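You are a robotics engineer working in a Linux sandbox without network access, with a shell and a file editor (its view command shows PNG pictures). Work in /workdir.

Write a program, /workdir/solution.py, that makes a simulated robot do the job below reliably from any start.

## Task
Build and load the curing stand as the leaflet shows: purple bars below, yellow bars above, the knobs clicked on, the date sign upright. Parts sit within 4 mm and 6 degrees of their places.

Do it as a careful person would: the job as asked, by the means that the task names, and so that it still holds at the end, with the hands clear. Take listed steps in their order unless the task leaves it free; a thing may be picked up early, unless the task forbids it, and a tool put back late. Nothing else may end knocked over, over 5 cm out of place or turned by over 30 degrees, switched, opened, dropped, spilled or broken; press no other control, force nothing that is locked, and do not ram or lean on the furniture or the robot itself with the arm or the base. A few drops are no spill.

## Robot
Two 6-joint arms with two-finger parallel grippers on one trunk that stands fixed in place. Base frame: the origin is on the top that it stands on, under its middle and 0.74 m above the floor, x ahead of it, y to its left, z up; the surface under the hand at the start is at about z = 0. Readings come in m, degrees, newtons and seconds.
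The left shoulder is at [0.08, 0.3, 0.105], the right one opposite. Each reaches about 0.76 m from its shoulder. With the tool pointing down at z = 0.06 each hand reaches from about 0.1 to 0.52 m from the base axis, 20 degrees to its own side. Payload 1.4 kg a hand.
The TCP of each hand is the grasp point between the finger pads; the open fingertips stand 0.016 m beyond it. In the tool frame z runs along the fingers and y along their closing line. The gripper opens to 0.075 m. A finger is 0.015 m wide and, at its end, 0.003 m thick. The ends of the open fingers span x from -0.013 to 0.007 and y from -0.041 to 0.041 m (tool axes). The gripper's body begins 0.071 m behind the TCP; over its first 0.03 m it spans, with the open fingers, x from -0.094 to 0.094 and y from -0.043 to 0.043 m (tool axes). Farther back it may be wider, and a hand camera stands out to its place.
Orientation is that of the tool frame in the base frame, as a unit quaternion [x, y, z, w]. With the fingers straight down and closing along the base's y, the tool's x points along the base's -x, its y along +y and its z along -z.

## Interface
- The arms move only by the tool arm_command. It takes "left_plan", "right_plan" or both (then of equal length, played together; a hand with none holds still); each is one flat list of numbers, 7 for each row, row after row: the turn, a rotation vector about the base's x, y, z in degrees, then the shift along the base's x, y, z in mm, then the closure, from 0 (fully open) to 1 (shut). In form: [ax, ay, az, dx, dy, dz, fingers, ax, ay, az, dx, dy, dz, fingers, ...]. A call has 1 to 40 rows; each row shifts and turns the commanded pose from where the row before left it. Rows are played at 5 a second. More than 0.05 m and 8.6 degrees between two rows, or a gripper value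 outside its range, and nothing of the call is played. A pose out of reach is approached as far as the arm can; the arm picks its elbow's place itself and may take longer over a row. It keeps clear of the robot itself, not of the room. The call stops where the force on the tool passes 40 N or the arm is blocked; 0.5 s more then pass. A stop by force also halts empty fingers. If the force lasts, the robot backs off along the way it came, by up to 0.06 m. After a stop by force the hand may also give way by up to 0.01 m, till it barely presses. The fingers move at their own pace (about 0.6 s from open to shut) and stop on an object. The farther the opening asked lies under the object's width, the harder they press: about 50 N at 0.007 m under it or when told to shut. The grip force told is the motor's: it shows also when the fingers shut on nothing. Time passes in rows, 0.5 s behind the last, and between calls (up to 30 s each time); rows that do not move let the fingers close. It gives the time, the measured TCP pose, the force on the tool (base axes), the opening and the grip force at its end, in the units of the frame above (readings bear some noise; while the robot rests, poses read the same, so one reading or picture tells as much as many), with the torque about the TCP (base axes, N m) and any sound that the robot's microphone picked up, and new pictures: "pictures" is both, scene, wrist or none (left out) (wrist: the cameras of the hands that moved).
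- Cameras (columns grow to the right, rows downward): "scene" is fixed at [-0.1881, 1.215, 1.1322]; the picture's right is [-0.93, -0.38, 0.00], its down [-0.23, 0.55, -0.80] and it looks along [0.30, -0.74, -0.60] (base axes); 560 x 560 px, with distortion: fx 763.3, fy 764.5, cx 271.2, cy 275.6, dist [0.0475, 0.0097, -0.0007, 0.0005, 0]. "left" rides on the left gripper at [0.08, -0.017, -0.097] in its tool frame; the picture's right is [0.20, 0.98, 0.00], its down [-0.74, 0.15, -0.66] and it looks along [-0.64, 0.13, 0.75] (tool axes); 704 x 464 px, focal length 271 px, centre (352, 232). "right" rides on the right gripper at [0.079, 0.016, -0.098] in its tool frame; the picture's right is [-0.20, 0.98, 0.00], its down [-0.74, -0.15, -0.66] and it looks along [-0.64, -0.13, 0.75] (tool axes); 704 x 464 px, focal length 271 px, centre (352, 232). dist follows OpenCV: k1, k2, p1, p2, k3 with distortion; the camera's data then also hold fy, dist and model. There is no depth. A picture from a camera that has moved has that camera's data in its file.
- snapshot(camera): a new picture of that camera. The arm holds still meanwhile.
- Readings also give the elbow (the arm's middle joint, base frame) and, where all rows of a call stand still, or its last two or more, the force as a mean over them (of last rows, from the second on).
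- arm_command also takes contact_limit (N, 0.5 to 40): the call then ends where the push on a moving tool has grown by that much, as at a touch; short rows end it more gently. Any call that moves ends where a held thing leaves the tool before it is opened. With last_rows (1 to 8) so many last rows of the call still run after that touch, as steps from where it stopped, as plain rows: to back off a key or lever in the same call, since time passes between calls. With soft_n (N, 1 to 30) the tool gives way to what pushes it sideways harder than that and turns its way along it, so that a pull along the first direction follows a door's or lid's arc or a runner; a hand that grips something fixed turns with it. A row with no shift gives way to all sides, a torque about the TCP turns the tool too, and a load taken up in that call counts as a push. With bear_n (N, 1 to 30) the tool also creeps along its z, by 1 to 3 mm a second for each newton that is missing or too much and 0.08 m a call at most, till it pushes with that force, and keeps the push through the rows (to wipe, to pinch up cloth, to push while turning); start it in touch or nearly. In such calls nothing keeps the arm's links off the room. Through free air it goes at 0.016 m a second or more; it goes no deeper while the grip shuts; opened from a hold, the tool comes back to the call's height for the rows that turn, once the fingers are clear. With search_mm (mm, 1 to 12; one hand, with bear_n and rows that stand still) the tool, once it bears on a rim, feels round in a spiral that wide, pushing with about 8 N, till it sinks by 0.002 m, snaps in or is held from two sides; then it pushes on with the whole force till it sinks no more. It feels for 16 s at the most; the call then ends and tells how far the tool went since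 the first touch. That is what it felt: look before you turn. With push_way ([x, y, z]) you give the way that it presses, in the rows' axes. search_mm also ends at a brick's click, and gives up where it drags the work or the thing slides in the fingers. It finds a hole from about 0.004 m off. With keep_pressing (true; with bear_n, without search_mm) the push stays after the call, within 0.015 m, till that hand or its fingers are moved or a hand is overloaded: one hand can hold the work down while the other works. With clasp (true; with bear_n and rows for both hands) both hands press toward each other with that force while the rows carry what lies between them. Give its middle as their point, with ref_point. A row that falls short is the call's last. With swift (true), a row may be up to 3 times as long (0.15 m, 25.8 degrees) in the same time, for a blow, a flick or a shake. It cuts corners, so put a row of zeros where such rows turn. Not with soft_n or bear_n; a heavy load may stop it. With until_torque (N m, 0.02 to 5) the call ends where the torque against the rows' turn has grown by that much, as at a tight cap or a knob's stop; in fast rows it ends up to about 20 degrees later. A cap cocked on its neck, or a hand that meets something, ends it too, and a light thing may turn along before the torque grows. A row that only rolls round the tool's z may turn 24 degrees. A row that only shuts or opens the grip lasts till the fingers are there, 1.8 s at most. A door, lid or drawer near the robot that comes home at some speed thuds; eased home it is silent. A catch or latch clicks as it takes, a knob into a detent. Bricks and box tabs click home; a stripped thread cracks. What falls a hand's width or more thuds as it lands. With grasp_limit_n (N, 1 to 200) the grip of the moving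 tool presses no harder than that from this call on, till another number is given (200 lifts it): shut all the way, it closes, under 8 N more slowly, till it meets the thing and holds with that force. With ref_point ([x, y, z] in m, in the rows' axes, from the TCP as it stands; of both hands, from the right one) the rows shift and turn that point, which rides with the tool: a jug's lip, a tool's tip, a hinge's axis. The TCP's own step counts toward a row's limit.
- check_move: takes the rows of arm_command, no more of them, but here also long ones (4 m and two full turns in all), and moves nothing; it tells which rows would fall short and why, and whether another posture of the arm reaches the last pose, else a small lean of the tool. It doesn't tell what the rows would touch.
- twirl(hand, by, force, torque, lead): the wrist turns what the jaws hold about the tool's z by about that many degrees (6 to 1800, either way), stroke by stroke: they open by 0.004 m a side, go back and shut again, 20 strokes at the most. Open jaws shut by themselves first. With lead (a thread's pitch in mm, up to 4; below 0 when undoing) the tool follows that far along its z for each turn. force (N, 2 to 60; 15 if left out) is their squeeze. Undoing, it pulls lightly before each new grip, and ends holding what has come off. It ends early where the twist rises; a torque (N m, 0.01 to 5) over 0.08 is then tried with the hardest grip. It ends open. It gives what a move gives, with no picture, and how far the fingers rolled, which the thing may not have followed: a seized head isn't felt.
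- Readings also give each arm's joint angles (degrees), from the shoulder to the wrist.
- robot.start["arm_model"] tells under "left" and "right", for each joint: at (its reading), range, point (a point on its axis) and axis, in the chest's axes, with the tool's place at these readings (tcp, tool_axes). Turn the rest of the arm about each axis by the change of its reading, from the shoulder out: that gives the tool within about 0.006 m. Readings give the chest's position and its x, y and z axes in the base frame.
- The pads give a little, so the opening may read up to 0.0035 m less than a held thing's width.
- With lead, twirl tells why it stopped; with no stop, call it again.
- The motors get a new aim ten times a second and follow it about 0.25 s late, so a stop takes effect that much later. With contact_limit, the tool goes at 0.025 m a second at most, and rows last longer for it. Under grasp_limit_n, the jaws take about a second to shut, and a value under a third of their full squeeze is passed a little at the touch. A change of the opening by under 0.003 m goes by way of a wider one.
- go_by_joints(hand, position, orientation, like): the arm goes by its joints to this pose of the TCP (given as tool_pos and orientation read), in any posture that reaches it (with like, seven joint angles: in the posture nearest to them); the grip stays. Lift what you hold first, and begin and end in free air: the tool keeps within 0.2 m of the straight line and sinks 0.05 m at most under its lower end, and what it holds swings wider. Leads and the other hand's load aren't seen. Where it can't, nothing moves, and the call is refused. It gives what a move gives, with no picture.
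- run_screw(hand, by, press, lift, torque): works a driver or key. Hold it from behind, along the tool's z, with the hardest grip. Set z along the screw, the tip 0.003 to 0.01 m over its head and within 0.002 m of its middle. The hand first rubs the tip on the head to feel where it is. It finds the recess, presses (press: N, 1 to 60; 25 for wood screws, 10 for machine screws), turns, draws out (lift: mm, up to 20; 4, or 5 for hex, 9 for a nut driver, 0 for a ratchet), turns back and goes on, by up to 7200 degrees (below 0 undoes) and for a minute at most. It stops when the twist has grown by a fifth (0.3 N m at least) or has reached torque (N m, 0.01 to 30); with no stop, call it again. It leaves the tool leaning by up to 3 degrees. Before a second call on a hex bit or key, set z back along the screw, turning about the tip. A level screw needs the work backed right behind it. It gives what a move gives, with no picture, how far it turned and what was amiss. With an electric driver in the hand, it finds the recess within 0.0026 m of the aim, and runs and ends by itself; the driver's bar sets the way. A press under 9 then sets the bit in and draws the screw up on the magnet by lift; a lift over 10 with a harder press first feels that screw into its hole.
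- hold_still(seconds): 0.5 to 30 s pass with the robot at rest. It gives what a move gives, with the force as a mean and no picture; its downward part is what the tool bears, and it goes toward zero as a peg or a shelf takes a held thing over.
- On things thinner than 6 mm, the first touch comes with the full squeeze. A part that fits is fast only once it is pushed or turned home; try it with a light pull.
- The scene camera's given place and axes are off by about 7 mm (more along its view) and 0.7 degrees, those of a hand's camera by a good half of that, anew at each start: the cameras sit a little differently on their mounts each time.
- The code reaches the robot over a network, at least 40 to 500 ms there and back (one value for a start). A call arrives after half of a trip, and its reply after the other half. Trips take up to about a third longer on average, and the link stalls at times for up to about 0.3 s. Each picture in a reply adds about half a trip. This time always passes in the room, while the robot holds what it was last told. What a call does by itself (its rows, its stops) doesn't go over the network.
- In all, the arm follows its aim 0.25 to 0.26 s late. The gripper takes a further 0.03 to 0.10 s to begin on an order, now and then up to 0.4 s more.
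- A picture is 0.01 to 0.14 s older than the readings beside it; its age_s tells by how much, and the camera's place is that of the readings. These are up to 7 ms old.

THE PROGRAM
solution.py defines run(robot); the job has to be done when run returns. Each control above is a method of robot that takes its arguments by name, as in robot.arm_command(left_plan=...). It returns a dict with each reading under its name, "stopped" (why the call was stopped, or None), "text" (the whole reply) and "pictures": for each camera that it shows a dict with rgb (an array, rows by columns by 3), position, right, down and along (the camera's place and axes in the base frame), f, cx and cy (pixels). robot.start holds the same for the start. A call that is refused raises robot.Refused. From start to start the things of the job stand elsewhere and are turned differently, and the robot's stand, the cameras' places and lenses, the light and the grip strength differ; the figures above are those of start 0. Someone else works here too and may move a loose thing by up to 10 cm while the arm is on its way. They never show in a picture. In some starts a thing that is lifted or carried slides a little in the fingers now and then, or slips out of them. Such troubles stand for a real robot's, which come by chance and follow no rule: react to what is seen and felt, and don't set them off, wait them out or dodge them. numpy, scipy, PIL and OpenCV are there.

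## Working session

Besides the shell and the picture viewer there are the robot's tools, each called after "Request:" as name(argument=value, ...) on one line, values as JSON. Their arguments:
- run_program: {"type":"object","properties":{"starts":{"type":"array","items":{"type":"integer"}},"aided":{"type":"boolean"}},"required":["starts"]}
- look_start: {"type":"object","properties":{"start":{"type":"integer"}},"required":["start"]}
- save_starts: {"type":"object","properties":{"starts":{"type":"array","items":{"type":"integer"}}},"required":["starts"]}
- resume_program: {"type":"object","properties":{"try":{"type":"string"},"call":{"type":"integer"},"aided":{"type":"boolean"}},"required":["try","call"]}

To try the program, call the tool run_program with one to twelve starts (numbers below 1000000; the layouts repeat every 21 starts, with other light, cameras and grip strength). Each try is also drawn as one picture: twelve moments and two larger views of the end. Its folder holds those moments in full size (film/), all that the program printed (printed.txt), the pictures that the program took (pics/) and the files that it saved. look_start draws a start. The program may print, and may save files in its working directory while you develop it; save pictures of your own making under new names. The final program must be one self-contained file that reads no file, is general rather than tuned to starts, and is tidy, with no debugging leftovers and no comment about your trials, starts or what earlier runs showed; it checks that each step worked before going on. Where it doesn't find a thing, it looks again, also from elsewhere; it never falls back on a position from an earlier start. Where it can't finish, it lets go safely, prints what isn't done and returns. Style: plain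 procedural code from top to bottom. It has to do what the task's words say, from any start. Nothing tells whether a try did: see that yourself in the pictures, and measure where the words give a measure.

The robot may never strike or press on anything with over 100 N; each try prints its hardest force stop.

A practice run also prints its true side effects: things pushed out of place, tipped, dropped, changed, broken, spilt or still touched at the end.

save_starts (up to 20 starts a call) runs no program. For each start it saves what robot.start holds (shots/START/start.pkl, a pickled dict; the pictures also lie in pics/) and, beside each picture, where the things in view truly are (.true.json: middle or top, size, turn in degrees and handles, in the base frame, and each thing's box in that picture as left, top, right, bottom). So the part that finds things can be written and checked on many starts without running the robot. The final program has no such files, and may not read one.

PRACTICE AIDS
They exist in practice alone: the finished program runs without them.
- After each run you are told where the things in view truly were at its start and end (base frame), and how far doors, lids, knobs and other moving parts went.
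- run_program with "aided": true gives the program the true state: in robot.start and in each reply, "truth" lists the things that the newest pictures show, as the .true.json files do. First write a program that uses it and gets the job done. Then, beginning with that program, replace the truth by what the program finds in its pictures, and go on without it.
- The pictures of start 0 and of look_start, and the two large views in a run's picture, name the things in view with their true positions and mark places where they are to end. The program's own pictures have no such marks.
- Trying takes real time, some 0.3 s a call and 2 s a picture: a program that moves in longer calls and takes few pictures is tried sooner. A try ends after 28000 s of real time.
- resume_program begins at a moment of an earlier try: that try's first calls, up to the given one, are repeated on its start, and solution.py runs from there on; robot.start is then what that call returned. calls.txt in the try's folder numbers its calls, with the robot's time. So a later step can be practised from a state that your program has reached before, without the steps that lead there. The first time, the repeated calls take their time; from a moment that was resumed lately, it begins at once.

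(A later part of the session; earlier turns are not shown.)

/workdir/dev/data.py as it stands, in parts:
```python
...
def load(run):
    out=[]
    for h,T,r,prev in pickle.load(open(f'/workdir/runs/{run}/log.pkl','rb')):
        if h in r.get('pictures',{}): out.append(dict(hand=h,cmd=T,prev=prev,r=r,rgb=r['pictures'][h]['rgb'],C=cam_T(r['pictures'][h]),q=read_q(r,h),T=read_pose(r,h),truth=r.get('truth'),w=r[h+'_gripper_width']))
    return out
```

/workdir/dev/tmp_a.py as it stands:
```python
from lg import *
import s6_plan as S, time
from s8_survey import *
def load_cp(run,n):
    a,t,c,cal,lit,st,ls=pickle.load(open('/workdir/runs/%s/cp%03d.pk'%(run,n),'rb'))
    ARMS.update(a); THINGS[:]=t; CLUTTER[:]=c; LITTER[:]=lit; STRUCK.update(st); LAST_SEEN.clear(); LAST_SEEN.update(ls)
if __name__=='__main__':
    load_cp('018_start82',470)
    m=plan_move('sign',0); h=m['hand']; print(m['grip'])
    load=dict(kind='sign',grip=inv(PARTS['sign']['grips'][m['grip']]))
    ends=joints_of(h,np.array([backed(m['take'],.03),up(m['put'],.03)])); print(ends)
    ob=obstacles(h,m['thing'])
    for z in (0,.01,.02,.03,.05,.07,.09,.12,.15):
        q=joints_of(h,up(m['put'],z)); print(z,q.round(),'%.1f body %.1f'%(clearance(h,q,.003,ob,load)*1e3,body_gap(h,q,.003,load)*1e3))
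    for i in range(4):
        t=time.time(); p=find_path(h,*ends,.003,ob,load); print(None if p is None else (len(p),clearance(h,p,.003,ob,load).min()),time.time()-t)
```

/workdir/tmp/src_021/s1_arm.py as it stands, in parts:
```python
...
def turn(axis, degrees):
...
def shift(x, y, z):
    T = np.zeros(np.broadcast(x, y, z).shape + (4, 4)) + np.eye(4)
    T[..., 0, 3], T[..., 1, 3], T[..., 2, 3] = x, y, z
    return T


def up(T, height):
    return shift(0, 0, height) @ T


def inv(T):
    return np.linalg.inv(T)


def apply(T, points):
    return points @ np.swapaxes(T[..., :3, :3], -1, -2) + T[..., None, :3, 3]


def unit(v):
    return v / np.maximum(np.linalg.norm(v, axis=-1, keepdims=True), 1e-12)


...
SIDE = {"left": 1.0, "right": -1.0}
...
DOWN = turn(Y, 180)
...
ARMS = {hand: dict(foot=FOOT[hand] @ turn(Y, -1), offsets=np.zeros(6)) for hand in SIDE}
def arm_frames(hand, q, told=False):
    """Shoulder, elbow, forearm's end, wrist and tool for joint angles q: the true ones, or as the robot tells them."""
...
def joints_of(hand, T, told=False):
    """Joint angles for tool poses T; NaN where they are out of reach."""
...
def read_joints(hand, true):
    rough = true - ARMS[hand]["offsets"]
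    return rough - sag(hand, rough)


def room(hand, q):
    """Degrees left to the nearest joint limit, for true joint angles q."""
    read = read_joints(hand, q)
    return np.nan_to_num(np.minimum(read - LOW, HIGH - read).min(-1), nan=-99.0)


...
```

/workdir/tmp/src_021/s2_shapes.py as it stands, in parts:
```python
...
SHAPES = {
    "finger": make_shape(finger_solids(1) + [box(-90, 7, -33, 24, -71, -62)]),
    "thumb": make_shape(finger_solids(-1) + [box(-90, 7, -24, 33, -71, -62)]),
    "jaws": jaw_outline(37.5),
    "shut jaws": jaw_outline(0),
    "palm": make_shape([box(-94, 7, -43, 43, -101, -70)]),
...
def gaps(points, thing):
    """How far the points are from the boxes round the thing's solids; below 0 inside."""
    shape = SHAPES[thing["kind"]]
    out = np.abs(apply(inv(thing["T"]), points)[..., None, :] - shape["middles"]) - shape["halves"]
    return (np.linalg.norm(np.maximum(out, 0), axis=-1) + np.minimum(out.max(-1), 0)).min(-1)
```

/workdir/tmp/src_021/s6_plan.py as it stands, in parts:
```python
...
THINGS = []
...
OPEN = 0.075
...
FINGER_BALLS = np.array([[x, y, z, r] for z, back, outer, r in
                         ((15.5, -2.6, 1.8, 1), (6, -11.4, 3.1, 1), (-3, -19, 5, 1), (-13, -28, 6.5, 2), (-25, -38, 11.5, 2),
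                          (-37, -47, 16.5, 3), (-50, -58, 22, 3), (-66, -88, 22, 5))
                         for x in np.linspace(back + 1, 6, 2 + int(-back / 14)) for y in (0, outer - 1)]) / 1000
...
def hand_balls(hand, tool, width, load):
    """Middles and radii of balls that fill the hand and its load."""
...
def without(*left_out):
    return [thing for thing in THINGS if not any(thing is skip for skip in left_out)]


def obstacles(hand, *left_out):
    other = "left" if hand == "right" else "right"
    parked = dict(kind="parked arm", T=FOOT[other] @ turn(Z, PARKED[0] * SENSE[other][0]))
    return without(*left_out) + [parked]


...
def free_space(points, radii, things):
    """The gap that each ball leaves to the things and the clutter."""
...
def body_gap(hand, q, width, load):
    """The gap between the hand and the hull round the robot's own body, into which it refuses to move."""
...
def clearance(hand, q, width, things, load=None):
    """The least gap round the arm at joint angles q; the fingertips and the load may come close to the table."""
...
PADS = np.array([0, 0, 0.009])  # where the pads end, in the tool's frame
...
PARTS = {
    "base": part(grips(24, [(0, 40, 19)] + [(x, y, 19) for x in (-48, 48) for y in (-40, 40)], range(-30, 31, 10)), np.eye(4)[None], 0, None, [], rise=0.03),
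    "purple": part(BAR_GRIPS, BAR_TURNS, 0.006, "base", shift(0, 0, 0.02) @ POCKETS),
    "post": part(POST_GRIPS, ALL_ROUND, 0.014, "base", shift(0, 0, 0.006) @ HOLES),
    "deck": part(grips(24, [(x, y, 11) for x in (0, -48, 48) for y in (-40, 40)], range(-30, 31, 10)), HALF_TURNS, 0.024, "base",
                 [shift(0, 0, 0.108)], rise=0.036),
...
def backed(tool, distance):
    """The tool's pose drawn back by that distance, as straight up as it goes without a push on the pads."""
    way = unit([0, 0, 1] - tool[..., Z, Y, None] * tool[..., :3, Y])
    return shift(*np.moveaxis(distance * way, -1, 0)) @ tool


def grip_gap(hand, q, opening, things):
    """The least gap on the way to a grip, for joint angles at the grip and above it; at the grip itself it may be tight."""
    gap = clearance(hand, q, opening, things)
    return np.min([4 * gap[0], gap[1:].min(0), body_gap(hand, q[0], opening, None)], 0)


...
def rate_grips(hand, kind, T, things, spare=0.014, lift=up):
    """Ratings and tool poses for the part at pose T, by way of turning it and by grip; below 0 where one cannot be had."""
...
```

View /workdir/tmp/m.png

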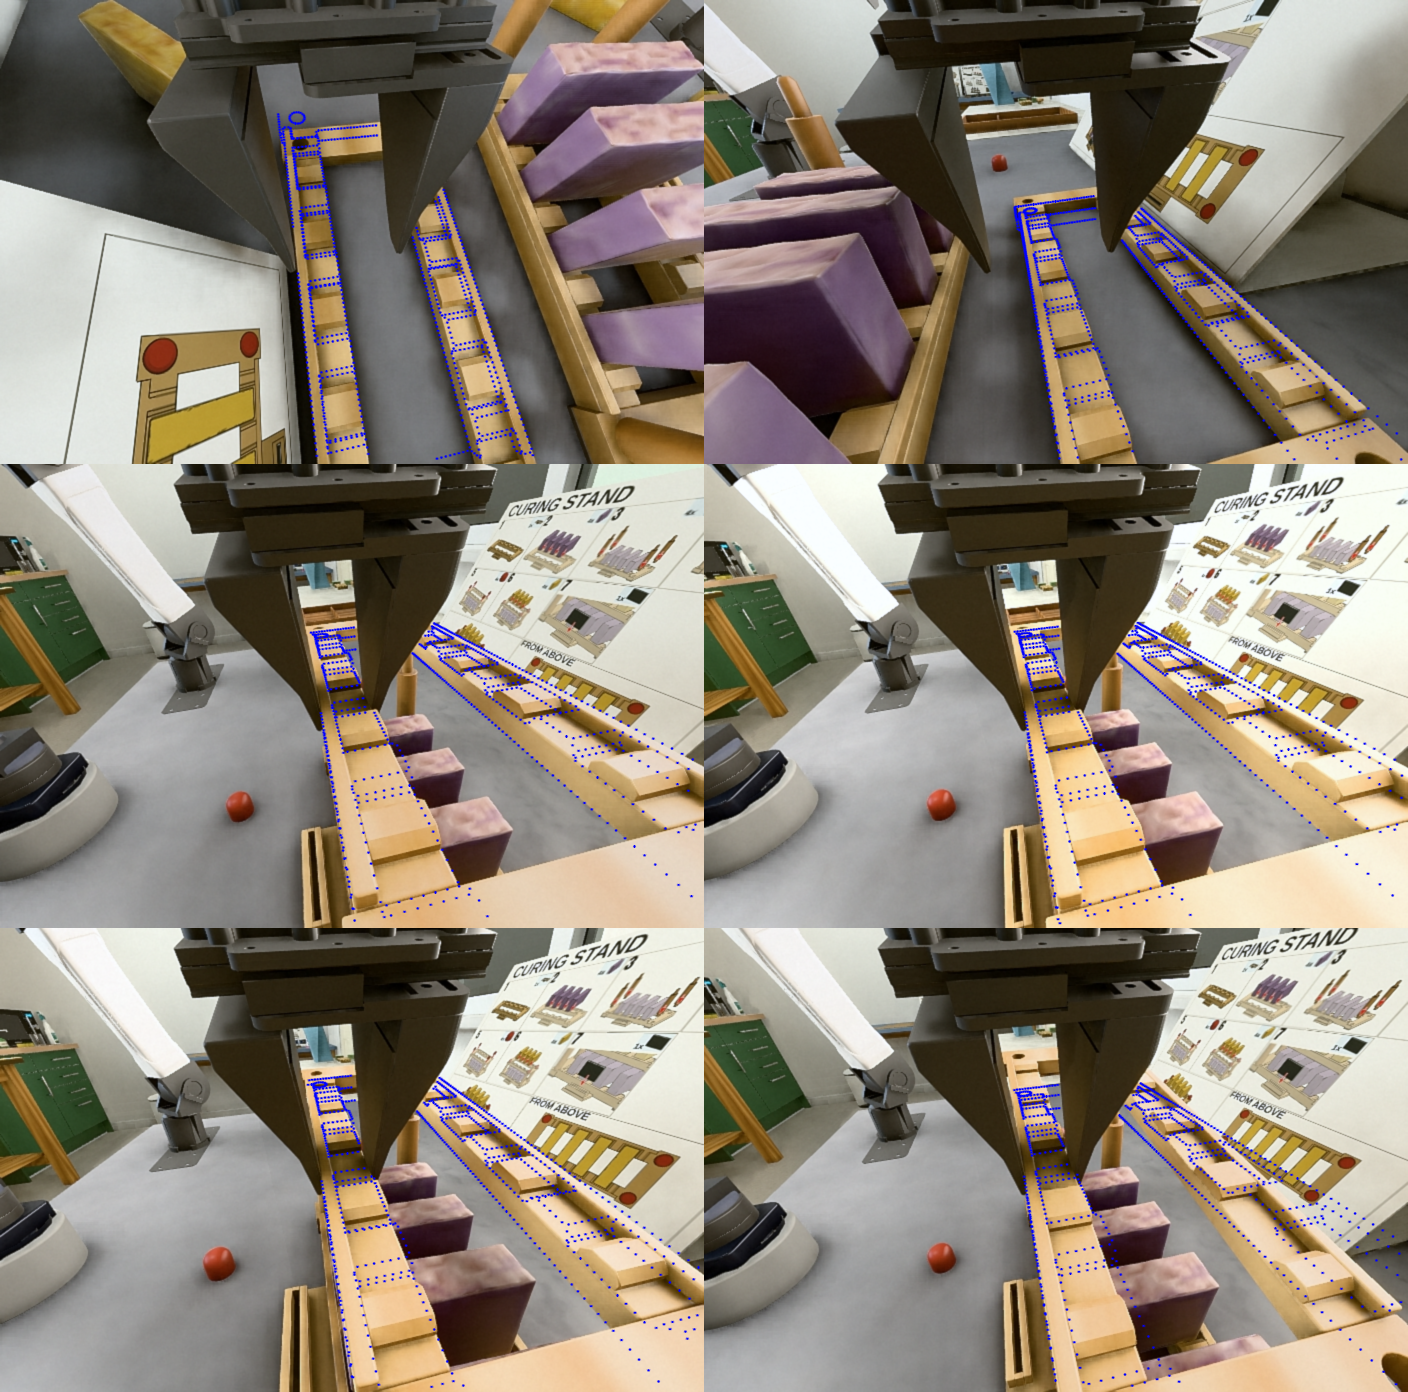

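```bash
cd /workdir/runs; ls 021_start101 | grep -v cp | tr '\n' ' '; echo; grep -v "^ *$" 021_start101/printed.txt | cut -c1-150 | tail -62 | grep -v settle | head -48; cd ../dev; cat > t_m.py <<'E'
import glob,re,collections,numpy as np
D=collections.defaultdict(list)
for f in glob.glob('/workdir/runs/021_*/printed.txt')+glob.glob('/workdir/runs/018_*/printed.txt'):
    kind=None
    for l in open(f):
        m=re.match(r'\[\d+\] (\w+) (left|right) grip',l)
        if m: kind=m[1]
        m=re.search(r'target open \d+ ([\d.]+)',l)
        if m: D['target '+kind].append(float(m[1]))
        m=re.search(r'  load ([\d.]+)',l)
        if m: D['load '+kind].append(float(m[1]))
        m=re.search(r'  stand (\w+) ([\d.]+)',l)
        if m: D['stand %s (%s)'%(m[1],kind)].append(float(m[2]))
for k in sorted(D): print(k,len(D[k]),np.percentile(D[k],[0,2,5,10,25,50]).round(2))
E
python t_m.py
```

```text
calls.txt film film.png log.pk pics printed.txt solution.py 
[526]   shut 0.0243 [-0.47  1.69 -0.89]
[527]   ease 0.0 0.0 [-1.7   2.91 -4.16] [0.73 0.62 0.06] F [-0.2  0.1 -1.9] 
[531]   load 0.73 94 [-0.43  0.13  0.16] [ 0.2  -0.02  0.1 ] doubt [0.07 0.05 0.14] 
[531]   stand deck 0.90 297 [0.28 0.41 0.2 ] [-0.06 -0.04  0.14] doubt [0.08 0.06 0.09]
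[531]   miss [  4.29  -1.39 -43.18] [-0.14 -1.34  0.42]
[536]   load 0.77 94 [-0.49  0.16  0.55] [ 0.19 -0.59  0.1 ] doubt [0.08 0.05 0.13] 
[536]   stand deck 0.92 323 [ 0.2  -0.12  0.03] [-0.01  0.02  0.07] doubt [0.07 0.05 0.07]
[536]   miss [  0.05  -0.71 -10.65] [-0.09  0.66 -0.06]
[537]   ease 0.0 2.0 [0.17 0.46 2.01] [-0.18 -0.45  0.11] F [-0.3  0.3 -1. ] 
[538]   ease 3 1.0 [-0.39  0.24  0.72] [ 0.03 -0.19  0.16] F [ 0.5 -0.4  3.3] 
[542]   stand deck 0.89 259 [-0.3   0.86 -0.37] [ 0.03 -0.   -0.08] doubt [0.08 0.05 0.08]
[542]   check yellow 0.96 vs 0.97 122 [-2.32  0.72  1.89] [-0.01  0.65  0.36] doubt [0.24 0.07 0.19] 
[542] yellow left grip 63 place 3 13.3 [ 0.53 -0.03  0.03] 
[546]   target open 75 0.92 134 [-1.37 -0.45  0.25] [ 0.15  0.08 -0.52] doubt [0.27 0.07 0.16] 
[552]   shut 0.0243 [-0.18  0.53  0.17]
[553]   ease 0.0 0.0 [-4.12  3.01 -8.47] [ 0.89  1.31 -0.4 ] F [-0.1 -0.4 -0.8] 
[556]   load 0.71 92 [-1.01 -0.21  1.29] [ 0.54 -0.23  0.4 ] doubt [0.31 0.12 0.3 ] 
[556]   stand deck 0.93 374 [ 0.57 -0.06  0.42] [ 0.02 -0.02 -0.02] doubt [0.12 0.06 0.11]
[556]   miss [  4.57  -1.27 -43.21] [ 0.47 -0.93  1.21]
[562]   load 0.83 96 [2.66 0.02 5.39] [ 0.35  6.19 -0.01] doubt [0.4  0.11 0.41] 
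[562]   stand deck 0.92 343 [-0.08 -1.37  0.08] [-0.01  0.01 -0.12] doubt [0.11 0.06 0.09]
[562]   miss [ 0.09 -0.93 -5.07] [ 1.08 -6.25 -0.47]
[565]   ease 0.0 2.0 [0.64 0.01 1.42] [-0.14 -0.29  0.02] F [ 1.2 -0.2 -0.2] 
[566]   ease 3 1.0 [-0.5  -0.54 -0.01] [-0.02  0.07 -0.05] F [-0.7  0.2  2.4] 
[570]   stand deck 0.93 298 [-0.5   0.37 -0.35] [-0.    0.02  0.07] doubt [0.11 0.06 0.09]
[570]   check yellow 0.56 vs 0.59 123 [0.16 0.18 4.56] [ 0.71 -3.39 -0.17] doubt [0.4  0.08 0.14] 
[575]   stand deck 0.90 183 [-0.73  0.78  0.11] [-0.01  0.04 -0.15] doubt [0.06 0.27 0.38]
[575]   check yellow 0.92 vs 0.92 85 [-0.29 -0.39  0.98] [0.72 0.18 0.48] doubt [0.05 0.29 0.17] 
[575]   stand deck 0.91 182 [ 0.04 -0.02 -0.03] [-0.01  0.04 -0.03] doubt [0.06 0.27 0.38]
[575]   check yellow 0.63 vs 0.94 107 [1.56 0.14 3.83] [ 1.12 -3.56 -0.04] doubt [0.05 0.11 0.16] 
[575]   stand deck 0.90 182 [-0.09 -0.02  0.02] [-0.01  0.03  0.03] doubt [0.06 0.27 0.38]
[575]   check yellow 0.97 vs 0.96 64 [ 0.18 -0.5   1.14] [1.88 0.77 0.35] doubt [0.09 0.68 0.28] 
[575]   stand deck 0.91 182 [ 0.06 -0.01 -0.04] [-0.01  0.04 -0.02] doubt [0.06 0.27 0.38]
[575]   check yellow 0.89 vs 0.93 75 [-1.03  1.31  0.85] [1.94 0.58 0.2 ] doubt [0.07 0.41 0.21] 
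[575] sign left grip 4 place 0 15.0 [0.36 0.5  0.01] 
[582]   target open 64 0.89 56 [ 1.4   0.76 -0.05] [-0.01  0.04  0.97] doubt [0.23 0.33 0.39] 
[585]   shut 0.003 [ 0.12 -0.21  0.19]
[586]   ease 0.0 0.0 [-1.12 -0.87 -2.76] [-0.17  0.49  0.05] F [ 0.6 -0.9 -0.5] 
[590]   load 0.76 48 [-0.25 -0.29 -0.33] [ 0.42  0.18 -0.15] doubt [0.55 0.12 1.09] 
[590]   stand base 0.82 227 [ 2.23 -2.58 -0.06] [-0.   -0.01  0.37] doubt [0.12 0.16 0.3 ]
[590]   miss [  4.64  -0.09 -29.34] [ 0.44 -0.9   0.36]
[594]   load 0.63 50 [ 0.73 -0.77  0.09] [0.14 0.   0.21] doubt [0.44 0.1  1.1 ] 
[594]   stand base 0.86 255 [-0.04 -1.   -0.34] [ 0.01 -0.02 -0.13] doubt [0.09 0.09 0.19]
[594]   miss [  0.83  -2.48 -13.09] [0.1  0.07 0.17]
[597]   ease 0.0 2.0 [-0.46  1.45  0.04] [ 0.02  0.09 -0.  ] F [-0.2 -0.4  0.7] 
[598]   ease 3 1.0 [-0.74  1.07 -0.13] [-0.14  0.08 -0.02] F [0.  0.3 1. ] 
[601]   ease 0.0 0.0 [ 0.13  0.02 -0.99] [-0.33  0.09 -0.04] F [0.2 0.  0.3] 
[603]   ease 0.0 0.0 [-0.03  1.8  -0.5 ] [-0.03 -0.05  0.25] F [-0.6  0.7 -1.2] 
load base 4 [0.86 0.86 0.86 0.86 0.87 0.89]
load deck 50 [0.45 0.45 0.52 0.59 0.63 0.9 ]
load knob 148 [0.35 0.41 0.44 0.49 0.59 0.69]
load post 180 [0.69 0.79 0.83 0.85 0.88 0.91]
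load purple 182 [0.61 0.72 0.74 0.76 0.79 0.82]
load sign 56 [0.06 0.29 0.62 0.74 0.84 0.9 ]
load yellow 184 [0.46 0.66 0.67 0.72 0.76 0.81]
stand base (deck) 67 [0.78 0.79 0.83 0.85 0.9  0.92]
stand base (post) 240 [0.75 0.82 0.84 0.87 0.9  0.92]
stand base (purple) 291 [0.8  0.86 0.88 0.89 0.91 0.94]
stand base (sign) 58 [0.79 0.82 0.83 0.85 0.88 0.91]
stand deck (deck) 19 [0.4  0.5  0.66 0.83 0.89 0.92]
stand deck (knob) 182 [0.82 0.85 0.87 0.89 0.91 0.93]
stand deck (yellow) 262 [0.71 0.82 0.85 0.88 0.9  0.93]
target base 2 [0.9  0.9  0.9  0.9  0.91 0.92]
target deck 21 [0.62 0.65 0.7  0.72 0.88 0.92]
target knob 75 [0.   0.38 0.85 0.88 0.91 0.93]
target post 72 [0.81 0.84 0.87 0.88 0.91 0.94]
target purple 84 [0.55 0.78 0.79 0.82 0.87 0.92]
target sign 17 [0.7  0.73 0.78 0.82 0.89 0.91]
target yellow 81 [0.78 0.84 0.86 0.91 0.94 0.97]
```

```bash
cd /workdir/runs; grep -v "^ *$" 016_start43/printed.txt | cut -c1-260 | awk -F'[][]' '$2>=447 && $2<=500' | grep -v -E "settle|  load|stand|miss|ease" | head -22; grep -v "^ *$" 018_start64/printed.txt | cut -c1-200 | awk -F'[][]' '$2>=546 && $2<=615 || /Trouble/' | grep -v -E "  load|stand|miss" | head -14; cd ../dev; export OMP_NUM_THREADS=1 OPENBLAS_NUM_THREADS=1; cat > t_n.py <<'E'
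from tmp_a import *
load_cp('021_start85',606)
t=[t for t in THINGS if t['kind']=='yellow' and 'place' not in t][0]
K=PARTS['yellow']; out=[]
for h in SIDE:
  things=obstacles(h,t)
  for si,same in enumerate(K['same']):
    for g,G in enumerate(K['grips']):
        tool=t['T']@same@G
        if tool[2,2]>-.3 or abs(tool[2,1])>.75: continue
        q=joints_of(h,np.array([backed(tool,s*.045) for s in (0,.1,.5,1)]))
        if room(h,q).min()<2: continue
        w=min(K['widths'][g]+.014,OPEN)
        c=clearance(h,q,w,things); b=body_gap(h,q,w,None)
        out.append((grip_gap(h,q[:,None],w,things)[0],h,si,g,c*1e3,b*1e3,q[0].round(),(up(tool,.02)@ARMS[h]['mount'])[2,2]))
for o in sorted(out,key=lambda o:-o[0])[:14]: print('%.1f'%(o[0]*1e3),*o[1:7],'%.2f'%o[7])
E
python t_n.py
```

```text
[447]   check 0.66 109 [-1.95  0.11  0.58] [ 0.01  0.24 -0.03] doubt [0.31 0.05 0.12] TRUE bar [ 317. -100.  150.] yaw -3.0 tilt 0
[447] yellow right grip 19 place 2 13.8 [ 0.11 -0.19  0.03]
[448]   reach right hand would fall short: row 10, 11 (row 10: the arm would meet the robot's body; short by 0.012 m and 2.0 degrees; another posture of the arm reaches the last pose)
[449] yellow right grip 5 place 2 12.7 [ 0.11 -0.19  0.03]
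[450]   reach right hand would fall short: row 10, 11 (row 10: the arm would meet the robot's body; short by 0.016 m and 3.0 degrees; another posture of the arm reaches the last pose)
[451] yellow right grip 19 place 2 12.6 [ 0.18 -0.36  0.03]
[452]   reach right hand would fall short: row 10, 11, 12 (row 10: the arm would meet the robot's body; short by 0.015 m and 1.0 degrees; no clear posture reaches the last pose from here; it does with the tool turn
[453] yellow right grip 12 place 2 11.3 [ 0.11 -0.19  0.03]
[454]   reach right hand would fall short: row 10, 11, 12 (row 10: the arm would meet the robot's body; short by 0.019 m and 3.0 degrees; another posture of the arm reaches the last pose)
[455] yellow right grip 5 place 2 10.9 [ 0.18 -0.36  0.03]
[459]   target open 75 0.97 134 [-0.71 -1.34  0.02] [-0.01  0.14 -0.11] doubt [0.05 0.15 0.17] TRUE bar [ 180. -364.   30.] yaw -53.0 tilt 0
[465]   shut 0.0245 [0.23 0.1  0.66]
[482]   check 0.88 110 [-0.75  0.34  0.49] [-0.06 -0.15  0.27] doubt [0.27 0.05 0.17] TRUE bar [ 315. -148.  150.] yaw -2.0 tilt 0
[482] yellow right grip 20 place 0 10.4 [ 0.11 -0.19  0.03]
[483]   reach right hand would fall short: row 10, 11 (row 10: the arm would meet the robot's body; short by 0.011 m and 2.0 degrees; another posture of the arm reaches the last pose)
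[484] yellow right grip 19 place 0 9.7 [ 0.11 -0.19  0.03]
[485]   reach right hand would fall short: row 10, 11 (row 10: the arm would meet the robot's body; short by 0.004 m and 1.0 degrees; another posture of the arm reaches the last pose)
[486] yellow left grip 21 place 0 8.5 [ 0.11 -0.19  0.03]
[488]   reach left hand would fall short: row 11 (row 11: the arm would meet the robot's body; short by 0.012 m and 1.0 degrees; another posture of the arm reaches the last pose)
[489] yellow left grip 26 place 0 7.5 [ 0.11 -0.19  0.03]
[490]   reach left hand would fall short: row 11 (row 11: the arm would meet the robot's body; short by 0.005 m and 1.0 degrees; another posture of the arm reaches the last pose)
[491] yellow right grip 3 place None 14.8 [ 0.11 -0.19  0.03]
Trouble: the knob part is not where it was
[546]   check 0.96 96 [-0.83 -0.39  0.85] [0.11 0.59 0.08] doubt [0.15 0.04 0.13] TRUE bar [ 314. -149.  150.] yaw -3.0 tilt 0
[546] yellow left grip 63 place 0 8.2 [ 0.11 -0.19  0.03]
[553]   target open 51 0.97 134 [ 0.24 -1.72 -0.14] [ 0.1  -0.    0.61] doubt [0.09 0.22 0.14] TRUE bar [ 110. -190.   30.] yaw 126.0 tilt 0
[555]   settle 0 [-0.19  0.51 -0.73] [-0.05 -0.08  0.14] droop [0. 0. 0. 0. 0. 0.] q [ 77.  18. 107.  12.  75. -16.]
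[556]   shut 0.0 [ 0.19 -0.41  0.63]
Trouble: the grip on the yellow part has failed
[601]   follow base 0.83 0.83 [-0.47  1.99  0.  ]
[601]   follow rack 0.86 0.86 [-0.02 -0.35 -0.  ]
[601]   follow holder 0.78 0.78 [-0.92 -0.21  0.  ]
[601]   doubt sign None [284.2  198.58   8.01] 0.51 333 [-0.18 -0.19 -0.41]
[601]   seek sign 0.52 s0.60 n333 [284. 198.   8.] z1.00 | 0.73 s0.22 n98 [550. 190.  -0.] z1.00 | T0.41 s0.47 n570 [310. 201.  15.] z0.82 | 0.46 s0.35 n83 [ 30. 325.   0.] z1.00
[601]   found sign [550.37 189.62  -0.  ] [-0. -0.  1.] TRUE sign [291. 196.  31.] yaw -83.0 tilt 0
[601] yellow left grip 63 place 0 9.0 [ 0.11 -0.19  0.03]
-4.3 right 0 70 [-1.07 -1.08  0.25 16.14] [-1.07 -1.08  0.25 16.14] [ 85. -19. 139.  61.  88. -42.] -0.75
-11.4 right 1 65 [-2.85 -3.14 -1.2   3.6 ] [-2.85 -3.14 -1.2   3.6 ] [-14.  13. 143.  69.  62.  28.] -0.98
-12.9 right 0 57 [-3.23 -2.48  5.92 13.51] [-3.23 -2.48  5.92 13.51] [ 83. -14. 142.  67. 102. -42.] -0.93
-13.7 right 0 58 [-3.43 -2.78  2.78 10.7 ] [-3.43 -2.78  2.78 10.7 ] [ 75. -23. 144.  66.  96. -51.] -0.85
-15.4 right 0 71 [-3.86 -2.21  1.45 14.21] [-3.86 -2.21  1.45 14.21] [ 77. -27. 142.  59.  81. -49.] -0.63
-16.5 right 0 10 [-4.11 -3.56  1.7   9.95] [-4.11 -3.56  1.7   9.95] [ 69. -29. 144.  65.  89. -57.] -0.75
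-19.9 right 1 66 [-4.99 -4.89 -2.65  3.82] [-4.99 -4.89 -2.65  3.82] [-11.   1. 145.  68.  65.  35.] -0.99
-22.3 right 1 14 [-5.58 -4.88 -3.86 -0.05] [-5.58 -4.88 -3.86 -0.05] [-10.   4. 146.  67.  61.  34.] -0.99
-24.5 right 1 67 [-6.13 -6.25 -3.41  3.6 ] [-6.13 -6.25 -3.41  3.6 ] [ -6. -11. 146.  67.  69.  43.] -0.98
-26.3 right 0 59 [-6.57 -6.01 -0.6   7.76] [-6.57 -6.01 -0.6   7.76] [ 65. -31. 145.  66.  89. -62.] -0.75
-27.0 right 0 72 [-6.75 -2.69  0.91 13.46] [-6.75 -2.69  0.91 13.46] [ 67. -34. 146.  58.  71. -58.] -0.49
-29.5 right 1 15 [-7.37 -6.49 -5.48  0.97] [-7.37 -6.49 -5.48  0.97] [ -2. -13. 148.  67.  67.  47.] -0.98
-30.5 right 0 75 [-7.64 -7.62 -0.87  6.53] [-7.64 -7.62 -0.87  6.53] [  28.  -28.  151.   69.   40. -104.] 0.01
-31.3 right 0 2 [-7.83 -7.82  1.42  7.93] [-7.83 -7.82  1.42 18.  ] [ 87. -12. 138.  66.  98. -39.] -0.89
```

```bash
cd /workdir/dev; export OMP_NUM_THREADS=1 OPENBLAS_NUM_THREADS=1; cat > t_n.py <<'E'
from tmp_a import *
load_cp('021_start85',606)
thing=[t for t in THINGS if t['kind']=='yellow' and 'place' not in t][0]
T=thing['T']; kind='yellow'
points = apply(T, SHAPES[kind]["points"])
level = unit(T[:3, np.abs(T[Z, :3]).argmin()] * [1, 1, 0]); level=T[:3,0]
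for a in range(0,360,15):
    way=turn(Z,a)[:3,:3]@level
    line = np.r_[points[:, :2].mean(0), 0.014] - np.outer(np.arange(0, 0.08, 0.001), way)
    start = shift(*line[np.argmax(gaps(line, thing) > 0.009)])
    b=[rate_grips(h, "nudge", start, obstacles(h), 0)[0] for h in SIDE]
    if max(x.max() for x in b)<0: continue
    print(a,way[:2],'before',[((x>0).sum(),x.max().round(1)) for x in b])
    for length in (.03,.06,.09,.12,.15):
        af=[((rate_grips(h, "nudge", shift(*(length + 0.008) * way) @ start, obstacles(h, thing), 0)[0]>0)&(x>0)).sum() for h,x in zip(SIDE,b)]
        g=[max(rate_grips(h, kind, shift(*length * way) @ T@turn(Z,y), obstacles(h, thing))[0].max() for h in SIDE) for y in (-20,-10,0,10,20)]
        print('    ',length,(T[:3,3]+length*way)[:2]*1e3,af,np.round(g,1),'%.0f'%(1e3*free_space(points + length * way, 0, without(thing)).min()))
E
python t_n.py | sed 's/np\.[a-z0-9]*(\([^)]*\))/\1/g'
```

```text
15 [-0.78  0.62] before [(1, 5.2), (3, 5.4)]
     0.03 [  84.1  -170.36] [1, 1] [ 5.1 -1.   5.9  5.5 -1. ] 40
     0.06 [  60.57 -151.76] [0, 0] [-1.  -1.   5.5  6.4  6.4] 40
     0.09 [  37.03 -133.16] [0, 0] [-1.  -1.  -1.   6.7  7.1] 40
     0.12 [  13.5  -114.55] [1, 0] [-1.  -1.  -1.   6.2  7.3] 25
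     0.15 [-10.04 -95.95] [0, 0] [-1.  -1.  -1.   4.8  6.7] 6
30 [-0.92  0.4 ] before [(7, 5.8), (3, 5.8)]
     0.03 [  80.09 -177.09] [0, 3] [-1.  -1.   4.7 -1.  -1. ] 39
     0.06 [  52.54 -165.21] [0, 0] [-1.  -1.  -1.  -1.   4.9] 40
     0.09 [  24.99 -153.33] [0, 1] [-1.  -1.  -1.  -1.   6.1] 40
     0.12 [  -2.55 -141.45] [0, 0] [-1.  -1.  -1.  -1.   6.7] 40
     0.15 [ -30.1  -129.57] [0, 0] [-1.  -1.  -1.  -1.   5.9] 40
45 [-0.99  0.14] before [(6, 5.8), (4, 5.8)]
     0.03 [  77.95 -184.62] [0, 0] [-1. -1. -1. -1. -1.] 32
     0.06 [  48.27 -180.28] [0, 0] [-1. -1. -1. -1. -1.] 36
     0.09 [  18.59 -175.93] [0, 0] [-1.  -1.  -1.  -1.   5.8] 40
     0.12 [ -11.1  -171.59] [0, 0] [-1.  -1.  -1.  -1.   5.2] 40
     0.15 [ -40.78 -167.24] [0, 0] [-1.  -1.  -1.  -1.   6.2] 40
60 [-0.99 -0.12] before [(6, 5.9), (4, 5.9)]
     0.03 [  77.84 -192.46] [0, 0] [-1. -1. -1. -1. -1.] 24
     0.06 [  48.04 -195.94] [0, 0] [-1. -1. -1. -1. -1.] 20
     0.09 [  18.25 -199.43] [0, 0] [-1. -1. -1. -1. -1.] 17
     0.12 [ -11.55 -202.91] [0, 0] [-1.  -1.  -1.  -1.   4.2] 14
     0.15 [ -41.35 -206.4 ] [0, 0] [ 6.5  5.3 -1.   5.2  5.4] 28
75 [-0.93 -0.37] before [(6, 5.8), (6, 5.8)]
     0.03 [  79.76 -200.05] [0, 0] [-1. -1. -1. -1. -1.] 16
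     0.06 [  51.88 -211.13] [0, 0] [-1. -1. -1. -1. -1.] 5
     0.09 [  24.   -222.21] [0, 0] [-1. -1. -1. -1. -1.] -6
     0.12 [  -3.88 -233.28] [0, 0] [-1. -1. -1. -1. -1.] -11
     0.15 [ -31.76 -244.36] [0, 0] [ 5.8  4.2  3.8 -1.  -1. ] 4
90 [-0.8 -0.6] before [(7, 5.9), (7, 6.0)]
     0.03 [  83.57 -206.89] [0, 0] [-1. -1. -1. -1. -1.] 11
     0.06 [  59.51 -224.8 ] [0, 0] [-1. -1. -1. -1. -1.] -9
     0.09 [  35.45 -242.72] [0, 0] [-1. -1. -1. -1. -1.] -26
     0.12 [  11.39 -260.64] [0, 0] [-1. -1. -1. -1. -1.] -34
     0.15 [ -12.67 -278.55] [0, 0] [-1. -1. -1. -1. -1.] -15
105 [-0.62 -0.78] before [(7, 5.8), (6, 5.9)]
     0.03 [  89.03 -212.5 ] [0, 0] [-1. -1. -1. -1. -1.] 12
     0.06 [  70.43 -236.04] [0, 0] [-1. -1. -1. -1. -1.] -11
     0.09 [  51.82 -259.57] [0, 0] [-1. -1. -1. -1. -1.] -32
     0.12 [  33.22 -283.11] [0, 0] [-1. -1. -1. -1. -1.] -35
     0.15 [  14.61 -306.64] [0, 0] [-1. -1. -1. -1. -1.] -27
120 [-0.4  -0.92] before [(6, 5.9), (6, 6.0)]
     0.03 [  95.76 -216.52] [0, 0] [-1. -1. -1. -1. -1.] 15
     0.06 [  83.88 -244.06] [0, 0] [-1. -1. -1. -1. -1.] -7
     0.09 [  72.   -271.61] [0, 0] [-1. -1. -1. -1. -1.] -25
     0.12 [  60.12 -299.16] [0, 0] [-1. -1. -1. -1. -1.] -39
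     0.15 [  48.24 -326.71] [0, 0] [-1. -1. -1. -1. -1.] -38
135 [-0.14 -0.99] before [(6, 5.7), (5, 6.0)]
     0.03 [ 103.29 -218.65] [0, 2] [-1. -1. -1. -1. -1.] 20
     0.06 [  98.95 -248.34] [0, 0] [-1. -1. -1. -1. -1.] 0
     0.09 [  94.6  -278.02] [0, 0] [-1. -1. -1. -1. -1.] -15
     0.12 [  90.26 -307.7 ] [0, 0] [-1. -1. -1. -1. -1.] -30
     0.15 [  85.91 -337.39] [0, 0] [-1. -1. -1. -1. -1.] -37
150 [ 0.12 -0.99] before [(6, 5.7), (11, 6.0)]
     0.03 [ 111.12 -218.77] [0, 7] [-1.  -1.  -1.  -1.   4.7] 26
     0.06 [ 114.61 -248.56] [0, 1] [-1. -1. -1. -1. -1.] 11
     0.09 [ 118.09 -278.36] [0, 0] [-1. -1. -1. -1. -1.] -2
     0.12 [ 121.58 -308.16] [0, 0] [-1. -1. -1. -1. -1.] -8
     0.15 [ 125.06 -337.95] [0, 0] [ 6.2  5.4 -1.  -1.  -1. ] -5
165 [ 0.37 -0.93] before [(15, 6.0), (15, 6.0)]
     0.03 [ 118.71 -216.85] [0, 5] [-1.  -1.  -1.   5.2 -1. ] 33
     0.06 [ 129.79 -244.73] [0, 5] [-1.  -1.  -1.   5.1  6.2] 25
     0.09 [ 140.87 -272.61] [3, 2] [-1.   4.5  5.6  6.8  7.2] 17
     0.12 [ 151.95 -300.49] [0, 0] [6.5 6.9 7.3 7.5 6.9] 22
     0.15 [ 163.03 -328.37] [0, 0] [7.5 7.5 7.6 7.2 6.8] 33
180 [ 0.6 -0.8] before [(4, 5.5), (7, 5.6)]
     0.03 [ 125.55 -213.03] [0, 0] [ 3.8 -1.  -1.   6.1 -1. ] 40
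     0.06 [ 143.47 -237.09] [0, 3] [6.5 5.  6.2 6.6 5.6] 40
     0.09 [ 161.39 -261.15] [0, 1] [6.5 6.6 7.3 7.5 7.6] 40
     0.12 [ 179.3  -285.22] [1, 0] [7.4 7.6 7.6 8.  8. ] 40
     0.15 [ 197.22 -309.28] [0, 0] [8. 8. 8. 8. 8.] 40
195 [ 0.78 -0.62] before [(1, 5.1), (3, 5.3)]
     0.03 [ 131.17 -207.57] [0, 0] [6.4 5.1 5.9 6.1 5.7] 40
     0.06 [ 154.7  -226.18] [0, 1] [7.5 7.4 7.  6.2 5.2] 40
     0.09 [ 178.24 -244.78] [1, 1] [7.9 7.9 7.8 6.5 5.7] 40
     0.12 [ 201.77 -263.39] [0, 0] [ 7.4  7.8  7.8  6.9 -1. ] 36
     0.15 [ 225.31 -281.99] [0, 0] [7.9 7.8 7.4 7.3 6.9] 29
```

```bash
cd /workdir/dev; export OMP_NUM_THREADS=1 OPENBLAS_NUM_THREADS=1; cat > t_n.py <<'E'
from tmp_a import *
R=np.random.default_rng(0)
for n in (606,664,723):
  load_cp('021_start85',n)
  t=[t for t in THINGS if t['kind']=='yellow' and 'place' not in t][0]
  for name,lim in (('plain',(0,0)),('tilt',(0,15)),('twist',(25,0)),('both',(25,15))):
   for h in ('right',):
    N=6000
    x,lean,flip,tw,ti,z=R.uniform([-34,-60,0,-lim[0],-lim[1],8],[34,60,2,lim[0],lim[1],16],(N,6)).T
    tool=t['T']@shift(x/1e3,0,z/1e3)@turn(Z,tw)@turn(X,ti)@turn(Z,180*np.floor(flip))@turn(Y,-lean)@DOWN@shift(*-PADS)
    q=joints_of(h,np.array([backed(tool,s*.045) for s in (0,.1,.5,1)]))
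    ok=(room(h,q).min(0)>2)&((up(tool,.02)@ARMS[h]['mount'])[:,2,2]<.25)
    w=.0244+.014+.0005*np.abs(tw)+.0003*np.abs(ti)
    g=grip_gap(h,q[:,ok],w[ok],obstacles(h,t))
    k=np.nonzero(ok)[0][g.argmax()]
    print(n,name,h,ok.sum(),(g>.003).sum(),'%.1f'%(g.max()*1e3),np.round([x[k],z[k],lean[k],np.floor(flip[k]),tw[k],ti[k]]),q[0,k].round())
E
python t_n.py
```

```text
606 plain right 3614 0 -0.3 [-26.  15. -10.   0.   0.   0.] [ 77. -23. 141.  68.  96. -49.]
606 tilt right 3471 15 6.1 [-34.  14.  -6.   0.   0.  14.] [ 64. -13. 137.  72.  88. -63.]
606 twist right 3605 2 3.2 [-30.   9. -46.   1.  16.   0.] [ -2.  12. 138.  71.  66.  27.]
606 both right 3317 3 3.7 [-26.  15.  -3.   0.  -6.  14.] [ 62. -13. 135.  72.  84. -60.]
664 plain right 2711 0 2.5 [ 34.   8. -37.   0.   0.   0.] [-30.   6. 137.  71.  72.  26.]
664 tilt right 2334 0 1.5 [-26.  10. -16.   1.   0. -14.] [ 68.  -8. 137.  72.  92. -52.]
664 twist right 2530 0 0.7 [ 31.  11. -31.   0.   8.   0.] [-23.   1. 137.  71.  75.  27.]
664 both right 2170 1 3.3 [ 32.   8. -18.   0.  15. -15.] [ -5.  -2. 134.  73.  89.  43.]
723 plain right 735 0 -16.8 [ 29.  14. -15.   0.   0.   0.] [ 68. -14. 139.  70.  95. -25.]
723 tilt right 682 0 -6.1 [ 30.  14. -12.   0.   0.  11.] [ 58. -11. 136.  72.  87. -38.]
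723 twist right 747 0 -25.2 [ 20.   9. -27.   0.   3.   0.] [ 72.  -3. 138.  71.  99. -22.]
723 both right 663 0 -9.3 [ 33.  11. -10.   0.  -2.   9.] [ 58. -13. 138.  70.  87. -35.]
```

```bash
cd /workdir; ls runs | grep -v "^021\|^018" | tr '\n' ' '; ls dev | tr '\n' ' '; grep -h "  reach" runs/018_*/printed.txt runs/021_*/printed.txt | cut -c1-170 | head; grep -l "  reach" runs/018_*/printed.txt runs/021_*/printed.txt; cat dev/build.py
```

```text
002_start1 003_start2 004_start2 005_start13 005_start14 005_start16 005_start6 006_start2 007_start21 007_start22 007_start24 007_start25 007_start26 007_start29 007_start32 008_start37 009_start37 010_start37 011_start37 012_start37 013_start44 013_start53 013_start55 014_start44 015_start43 015_start44 015_start45 015_start51 015_start53 015_start55 015_start60 016_start43 016_start47 016_start48 016_start49 016_start50 016_start51 016_start53 016_start54 016_start55 017_start44 019_start79 020_start74 armfit.py build.py c.py col.py data.py e.py e1.py e19.py e20.py e21.py ed.py fing.py fric.py geo.py hook.py joint.py k.py kh.py kh2.py kin.py kn.py kn2.py kt.py kv.py la.py ld.py lg.py lint.py m_self.py m_self2.py m_sign.py mont.py pf.py pj.py plan_survey.py ref.py resume.txt rough.py sc.py sc2.py sc3.py sc4.py sc5.py sc6.py sc7.py scenes.py sfm.py sl.py summ.py sv.py t1.py t_a.py t_b.py t_b2.py t_b3.py t_b4.py t_c.py t_cal.py t_cal2.py t_cal3.py t_cal4.py t_d.py t_e.py t_f.py t_g.py t_h.py t_i.py t_j.py t_k.py t_l.py t_load.py t_load2.py t_m.py t_mount.py t_n.py t_o.py t_ov.py t_pairs.py t_r.py t_r2.py t_s.py t_sg.py t_small.py t_w.py t_x.py t_y.py t_z.py tmp_a.py tmp_b.py top.py u1.py u2.py u3.py u4.py u5.py u6.py u7.py u8.py v1.py v10.py v2.py v3.py v4.py v5.py v6.py v7.py v8.py v9.py w1.py x1.py x2.py x3.py x4.py x5.py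 [659]   reach left hand would fall short: row 12 (row 12: the arm would meet the robot's body; short by 0.012 m and 1.0 degrees; no clear posture reaches the last pose fr
[166]   reach right hand would fall short: row 10, 11 (row 10: the arm would meet the other arm; short by 0.015 m and 0.0 degrees; another posture of the arm reaches the 
[134]   reach right hand would fall short: row 10, 11, 12 (row 10: the arm would meet the other arm; short by 0.023 m and 1.0 degrees; another posture of the arm reaches 
[137]   reach right hand would fall short: row 10, 11 (row 10: the arm would meet the other arm; short by 0.021 m and 1.0 degrees; another posture of the arm reaches the 
runs/018_start64/printed.txt
runs/018_start77/printed.txt
runs/021_start98/printed.txt
import sys,glob,re
extra=[a for a in sys.argv[1:] if a.endswith('.py')]
text=''
for f in sorted(glob.glob('/workdir/src/s*.py'))+extra:
    s=re.sub(r'^from s\d\w*_\w+ import \*\n','',open(f).read(),flags=re.M)
    if 'final' in sys.argv: s=re.sub(r'^ *(dbg|checkpoint)\(.*\n','',s,flags=re.M)
    text+=s
if 'final' not in sys.argv: text+=open('/workdir/dev/hook.py').read()
open('/workdir/solution.py','w').write(text); compile(text,'s','exec'); print(text.count('\n'),'lines')
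```

```bash
cd /workdir/dev; cat m_self2.py; echo ----; head -40 m_self.py; ls ../runs/017_start44
```

```text
def run(robot):
    import pickle
    raise_hands(robot)
    out = []
    SHAPES['plate'] = make_shape([box(-36, 36, -100, 100, 0, 55)])
    def model(hand, q):
        F = arm_frames(hand, q, True); p, r = hand_balls(hand, F[-1], 0.05, None)
        sh = (np.linalg.norm(p - F[0][:3, 3], axis=1) - r).min() - 0.05
        e = apply(inv(F[1]), p); e[:, Z] -= np.clip(e[:, Z], -0.264, 0); ua = (np.linalg.norm(e, axis=1) - r).min() - 0.04
        p = np.concatenate([p] + [apply(f, b[:, :3]) for f, b in zip(F[1:], LINK_BALLS)]); r = np.r_[r, np.vstack(LINK_BALLS)[:, 3]]
        other = 'left' if hand == 'right' else 'right'
        return np.array([sh, ua] + [(gaps(p, th) - r).min() for th in (dict(kind='plate', T=FOOT[hand]), dict(kind='plate', T=FOOT[other]), dict(kind='trunk', T=np.eye(4)))])
    for hand in SIDE:
        for actual in (OPEN, 0):
            set_jaws(robot, hand, actual); counts = np.zeros(5)
            while counts.sum() < 250:
                x, y = RANDOM.uniform([0.0, -0.3], [0.26, 0.5]); lean = RANDOM.uniform(0, 65); az = RANDOM.uniform(0, 360)
                T = shift(x, y * SIDE[hand], RANDOM.uniform(0.005, 0.09)) @ turn(Z, az) @ turn(Y, lean) @ turn(Z, RANDOM.uniform(0, 360)) @ DOWN
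                poses = np.array([up(T, z) for z in np.arange(0.096, -0.001, -0.004)])
                q = joints_of(hand, poses, True)
                if np.isnan(q).any() or (q < LOW + 3).any() or (q > HIGH - 3).any(): continue
                g = model(hand, q[-1]); k = g.argmin()
                if g[k] > 0.004 or counts[k] >= (70, 20, 90, 25, 90)[k] or model(hand, q[0]).min() < 0.008: continue
                counts[k] += 1
                raised = np.r_[q[0, 0], PARKED[1:5], q[0, 5]]
                aims = np.vstack([np.linspace(ARMS[hand]['aim'], raised, 8)[1:], np.linspace(raised, q[0], 4)[1:-1], q])
                poses = tool_of(hand, aims, True); told = RANDOM.choice([0, 0.04, OPEN])
                rows = [row_of(step_between(A, B), told) for A, B in zip([ARMS[hand]['command'], *poses], poses)]
                try: reply = robot.check_move(**{hand + '_plan': np.ravel(rows).tolist()})
                except robot.Refused as e: print('refused', e); continue
                out.append((hand, aims, actual, told, reply['text']))
            pickle.dump(out, open('self2.pk', 'wb'))
    print(len(out))
----

def run(robot):
    raise_hands(robot)
    out = []
    for hand in SIDE:
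        while sum(o[0] == hand for o in out) < 260:
            q = RANDOM.uniform([-100, -60, 80, -20, 35, -115], [110, 30, 172, 87, 145, 115]); T = tool_of(hand, q, True)
            if not (0.015 < T[2, 3] < 0.22 and T[2, 2] < -0.45 and T[0, 3] > -0.03): continue
            p, r = balls_of(hand, q, 0.05, None); p, r = p[:-8], r[:-8]; sh, el = [F[:3, 3] for F in arm_frames(hand, q)[:2]]
            t = np.clip((p - sh) @ (el - sh) / 0.264**2, 0, 1); d = (np.linalg.norm(p - sh - t[:, None] * (el - sh), axis=1) - r).min() - 0.03
            g = min(d, *[(gaps(p, th) - r).min() for th in (dict(kind='pedestal', T=FOOT[hand]), dict(kind='trunk', T=np.eye(4)))])
            if not -0.025 < g < 0.05: continue
            rows, A = [], ARMS[hand]['command']
            for B in tool_of(hand, np.linspace(np.r_[q[0], PARKED[1:5], q[5]], q, 4), True):
                s = step_between(A, B); rows += [*np.degrees(s[:3]), *(1000 * s[3:]), 0.33]; A = B
            try: reply = robot.check_move(**{hand + '_plan': [float(x) for x in rows]})
            except robot.Refused as e: print('refused', e); continue
            out.append((hand, q, reply['text']))
    import pickle; pickle.dump(out, open('self.pk', 'wb'))
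calls.txt
film
film.png
log.pk
pics
printed.txt
self2.pk
solution.py
```

```bash
cd /workdir/dev; export OMP_NUM_THREADS=1 OPENBLAS_NUM_THREADS=1; cat > t_h2.py <<'E'
from tmp_a import *
import re
D=pickle.load(open('../runs/017_start44/self2.pk','rb'))
def comps(hand,read,width):
    shoulder, elbow, _, _, tool = arm_frames(hand, read, told=True)
    points, radii = hand_balls(hand, tool, width, None)
    fe = apply(inv(elbow), points); fe[..., Z] -= np.clip(fe[..., Z], -0.264, 0)
    a = np.linalg.norm(fe, axis=-1) - 0.048
    b = np.linalg.norm(apply(inv(shoulder), points) + [0.008, 0, 0.011], axis=-1) - 0.061
    sh=SHAPES['body']; out=np.abs(points[...,None,:]-sh['middles'])-sh['halves']; c=(np.linalg.norm(np.maximum(out,0),axis=-1)+np.minimum(out.max(-1),0))
    G=np.c_[a,b,c[:,:2].min(1),c[:,2:].min(1)]-.7*radii[:,None]-.002
    return G.min(0),G.argmin(0)
R=[]
for hand,aims,actual,told,text in D:
    m=re.search(r'short: row (\d+)',text)
    if m and 'body' not in text and 'arm' not in text[30:]: continue
    k=int(m[1])-1 if m else None
    if k is not None and k<11: continue
    if k is None: g,i=comps(hand,aims[-1],actual); R.append((g.argmin(),0,g.min(),-1,i[g.argmin()]))
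    else:
        g0,_=comps(hand,aims[k-1],actual); g,i=comps(hand,aims[k],actual); R.append((g.argmin(),1,g0.min(),g.min(),i[g.argmin()]))
R=np.array(R); nf=len(FINGER_BALLS)*2
for c,name in enumerate(('upper','shoulder','plate','trunk')):
    for fing in (0,1):
        s=R[(R[:,0]==c)&((R[:,4]<nf)==fing)]; h=s[s[:,1]==1]
        if len(h): print(name,'finger' if fing else 'hand',len(h),'last ok',np.percentile(h[:,2]*1e3,[0,10,50,90]).round(1),'first refused',np.percentile(h[:,3]*1e3,[10,50,90,100]).round(1),'| never',len(s)-len(h),np.percentile(s[s[:,1]==0,2]*1e3,[0,10,50]).round(1) if len(s)>len(h) else '')
load_cp('021_start85',606)
t=[t for t in THINGS if t['kind']=='yellow' and 'place' not in t][0]; K=PARTS['yellow']
for si,g in ((0,70),(1,65),(0,57),(0,58),(0,10),(1,66),(0,2)):
    q=read_joints('right',joints_of('right',t['T']@K['same'][si]@K['grips'][g])); a,i=comps('right',q,.0384); print(si,g,a*1e3,i-nf)
print(D[3][-1][:300])
E
python t_h2.py
```

```text
upper hand 118 last ok [-17.7 -13.7  -8.5  -2.8] first refused [-15.  -10.1  -4.4  -0.4] | never 50 [-14.1  -8.5  -2.7]
upper finger 12 last ok [-3.7 -2.9  0.5  2.9] first refused [-5.5 -2.7  0.6  0.7] | never 0 
shoulder hand 73 last ok [-14.4  -9.9  -6.   -0.6] first refused [-11.9  -7.3  -2.5   0.9] | never 83 [-11.2  -8.4  -0.8]
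shoulder finger 77 last ok [-9.  -6.5 -3.9 -0.8] first refused [-7.8 -5.3 -2.4  0.6] | never 5 [-7.1 -5.4  0.4]
plate hand 62 last ok [-15.2  -9.6  -5.6   0.7] first refused [-13.   -8.4  -1.5  50.8] | never 51 [-11.2  -9.   -0.5]
plate finger 162 last ok [-10.4  -6.3  -3.2   2.5] first refused [-9.3 -5.5  2.  41.2] | never 67 [-6.9 -4.3  2.5]
trunk hand 7 last ok [-8.1 -6.5 -4.  -2.6] first refused [-8.8 -5.7 -3.4 -1.2] | never 52 [-10.6  -5.4   3.3]
trunk finger 61 last ok [-9.6 -8.1 -5.8 -0.2] first refused [-10.2  -7.4  -0.5   5.2] | never 59 [-8.9 -4.5  5. ]
0 70 [31.12 26.42 -1.07 56.72] [ -69  -85 -123  -15]
1 65 [  5.57  -2.85   8.96 173.21] [  -1  -17  -65 -133]
0 57 [ 6.56  0.51 -3.23 84.02] [ -85  -85 -114    3]
0 58 [ 2.59 -3.43 -2.18 99.17] [ -85  -85 -121  -15]
0 10 [  1.43  -4.11  -2.78 105.64] [ -69  -85 -122  -15]
1 66 [  1.87  -4.99   7.71 172.44] [  -1  -17  -65 -133]
0 2 [19.46 14.42 -7.83 62.57] [ -85  -85 -127  -15]
left hand would fall short: row 32, 33, 34 (row 32: the arm would meet the robot's body; short by 0.007 m and 0.0 degrees; no clear posture reaches the last pose from here; it does with the tool turned by [-15.0, 0.0, 0.0] degrees about the base axes)
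```

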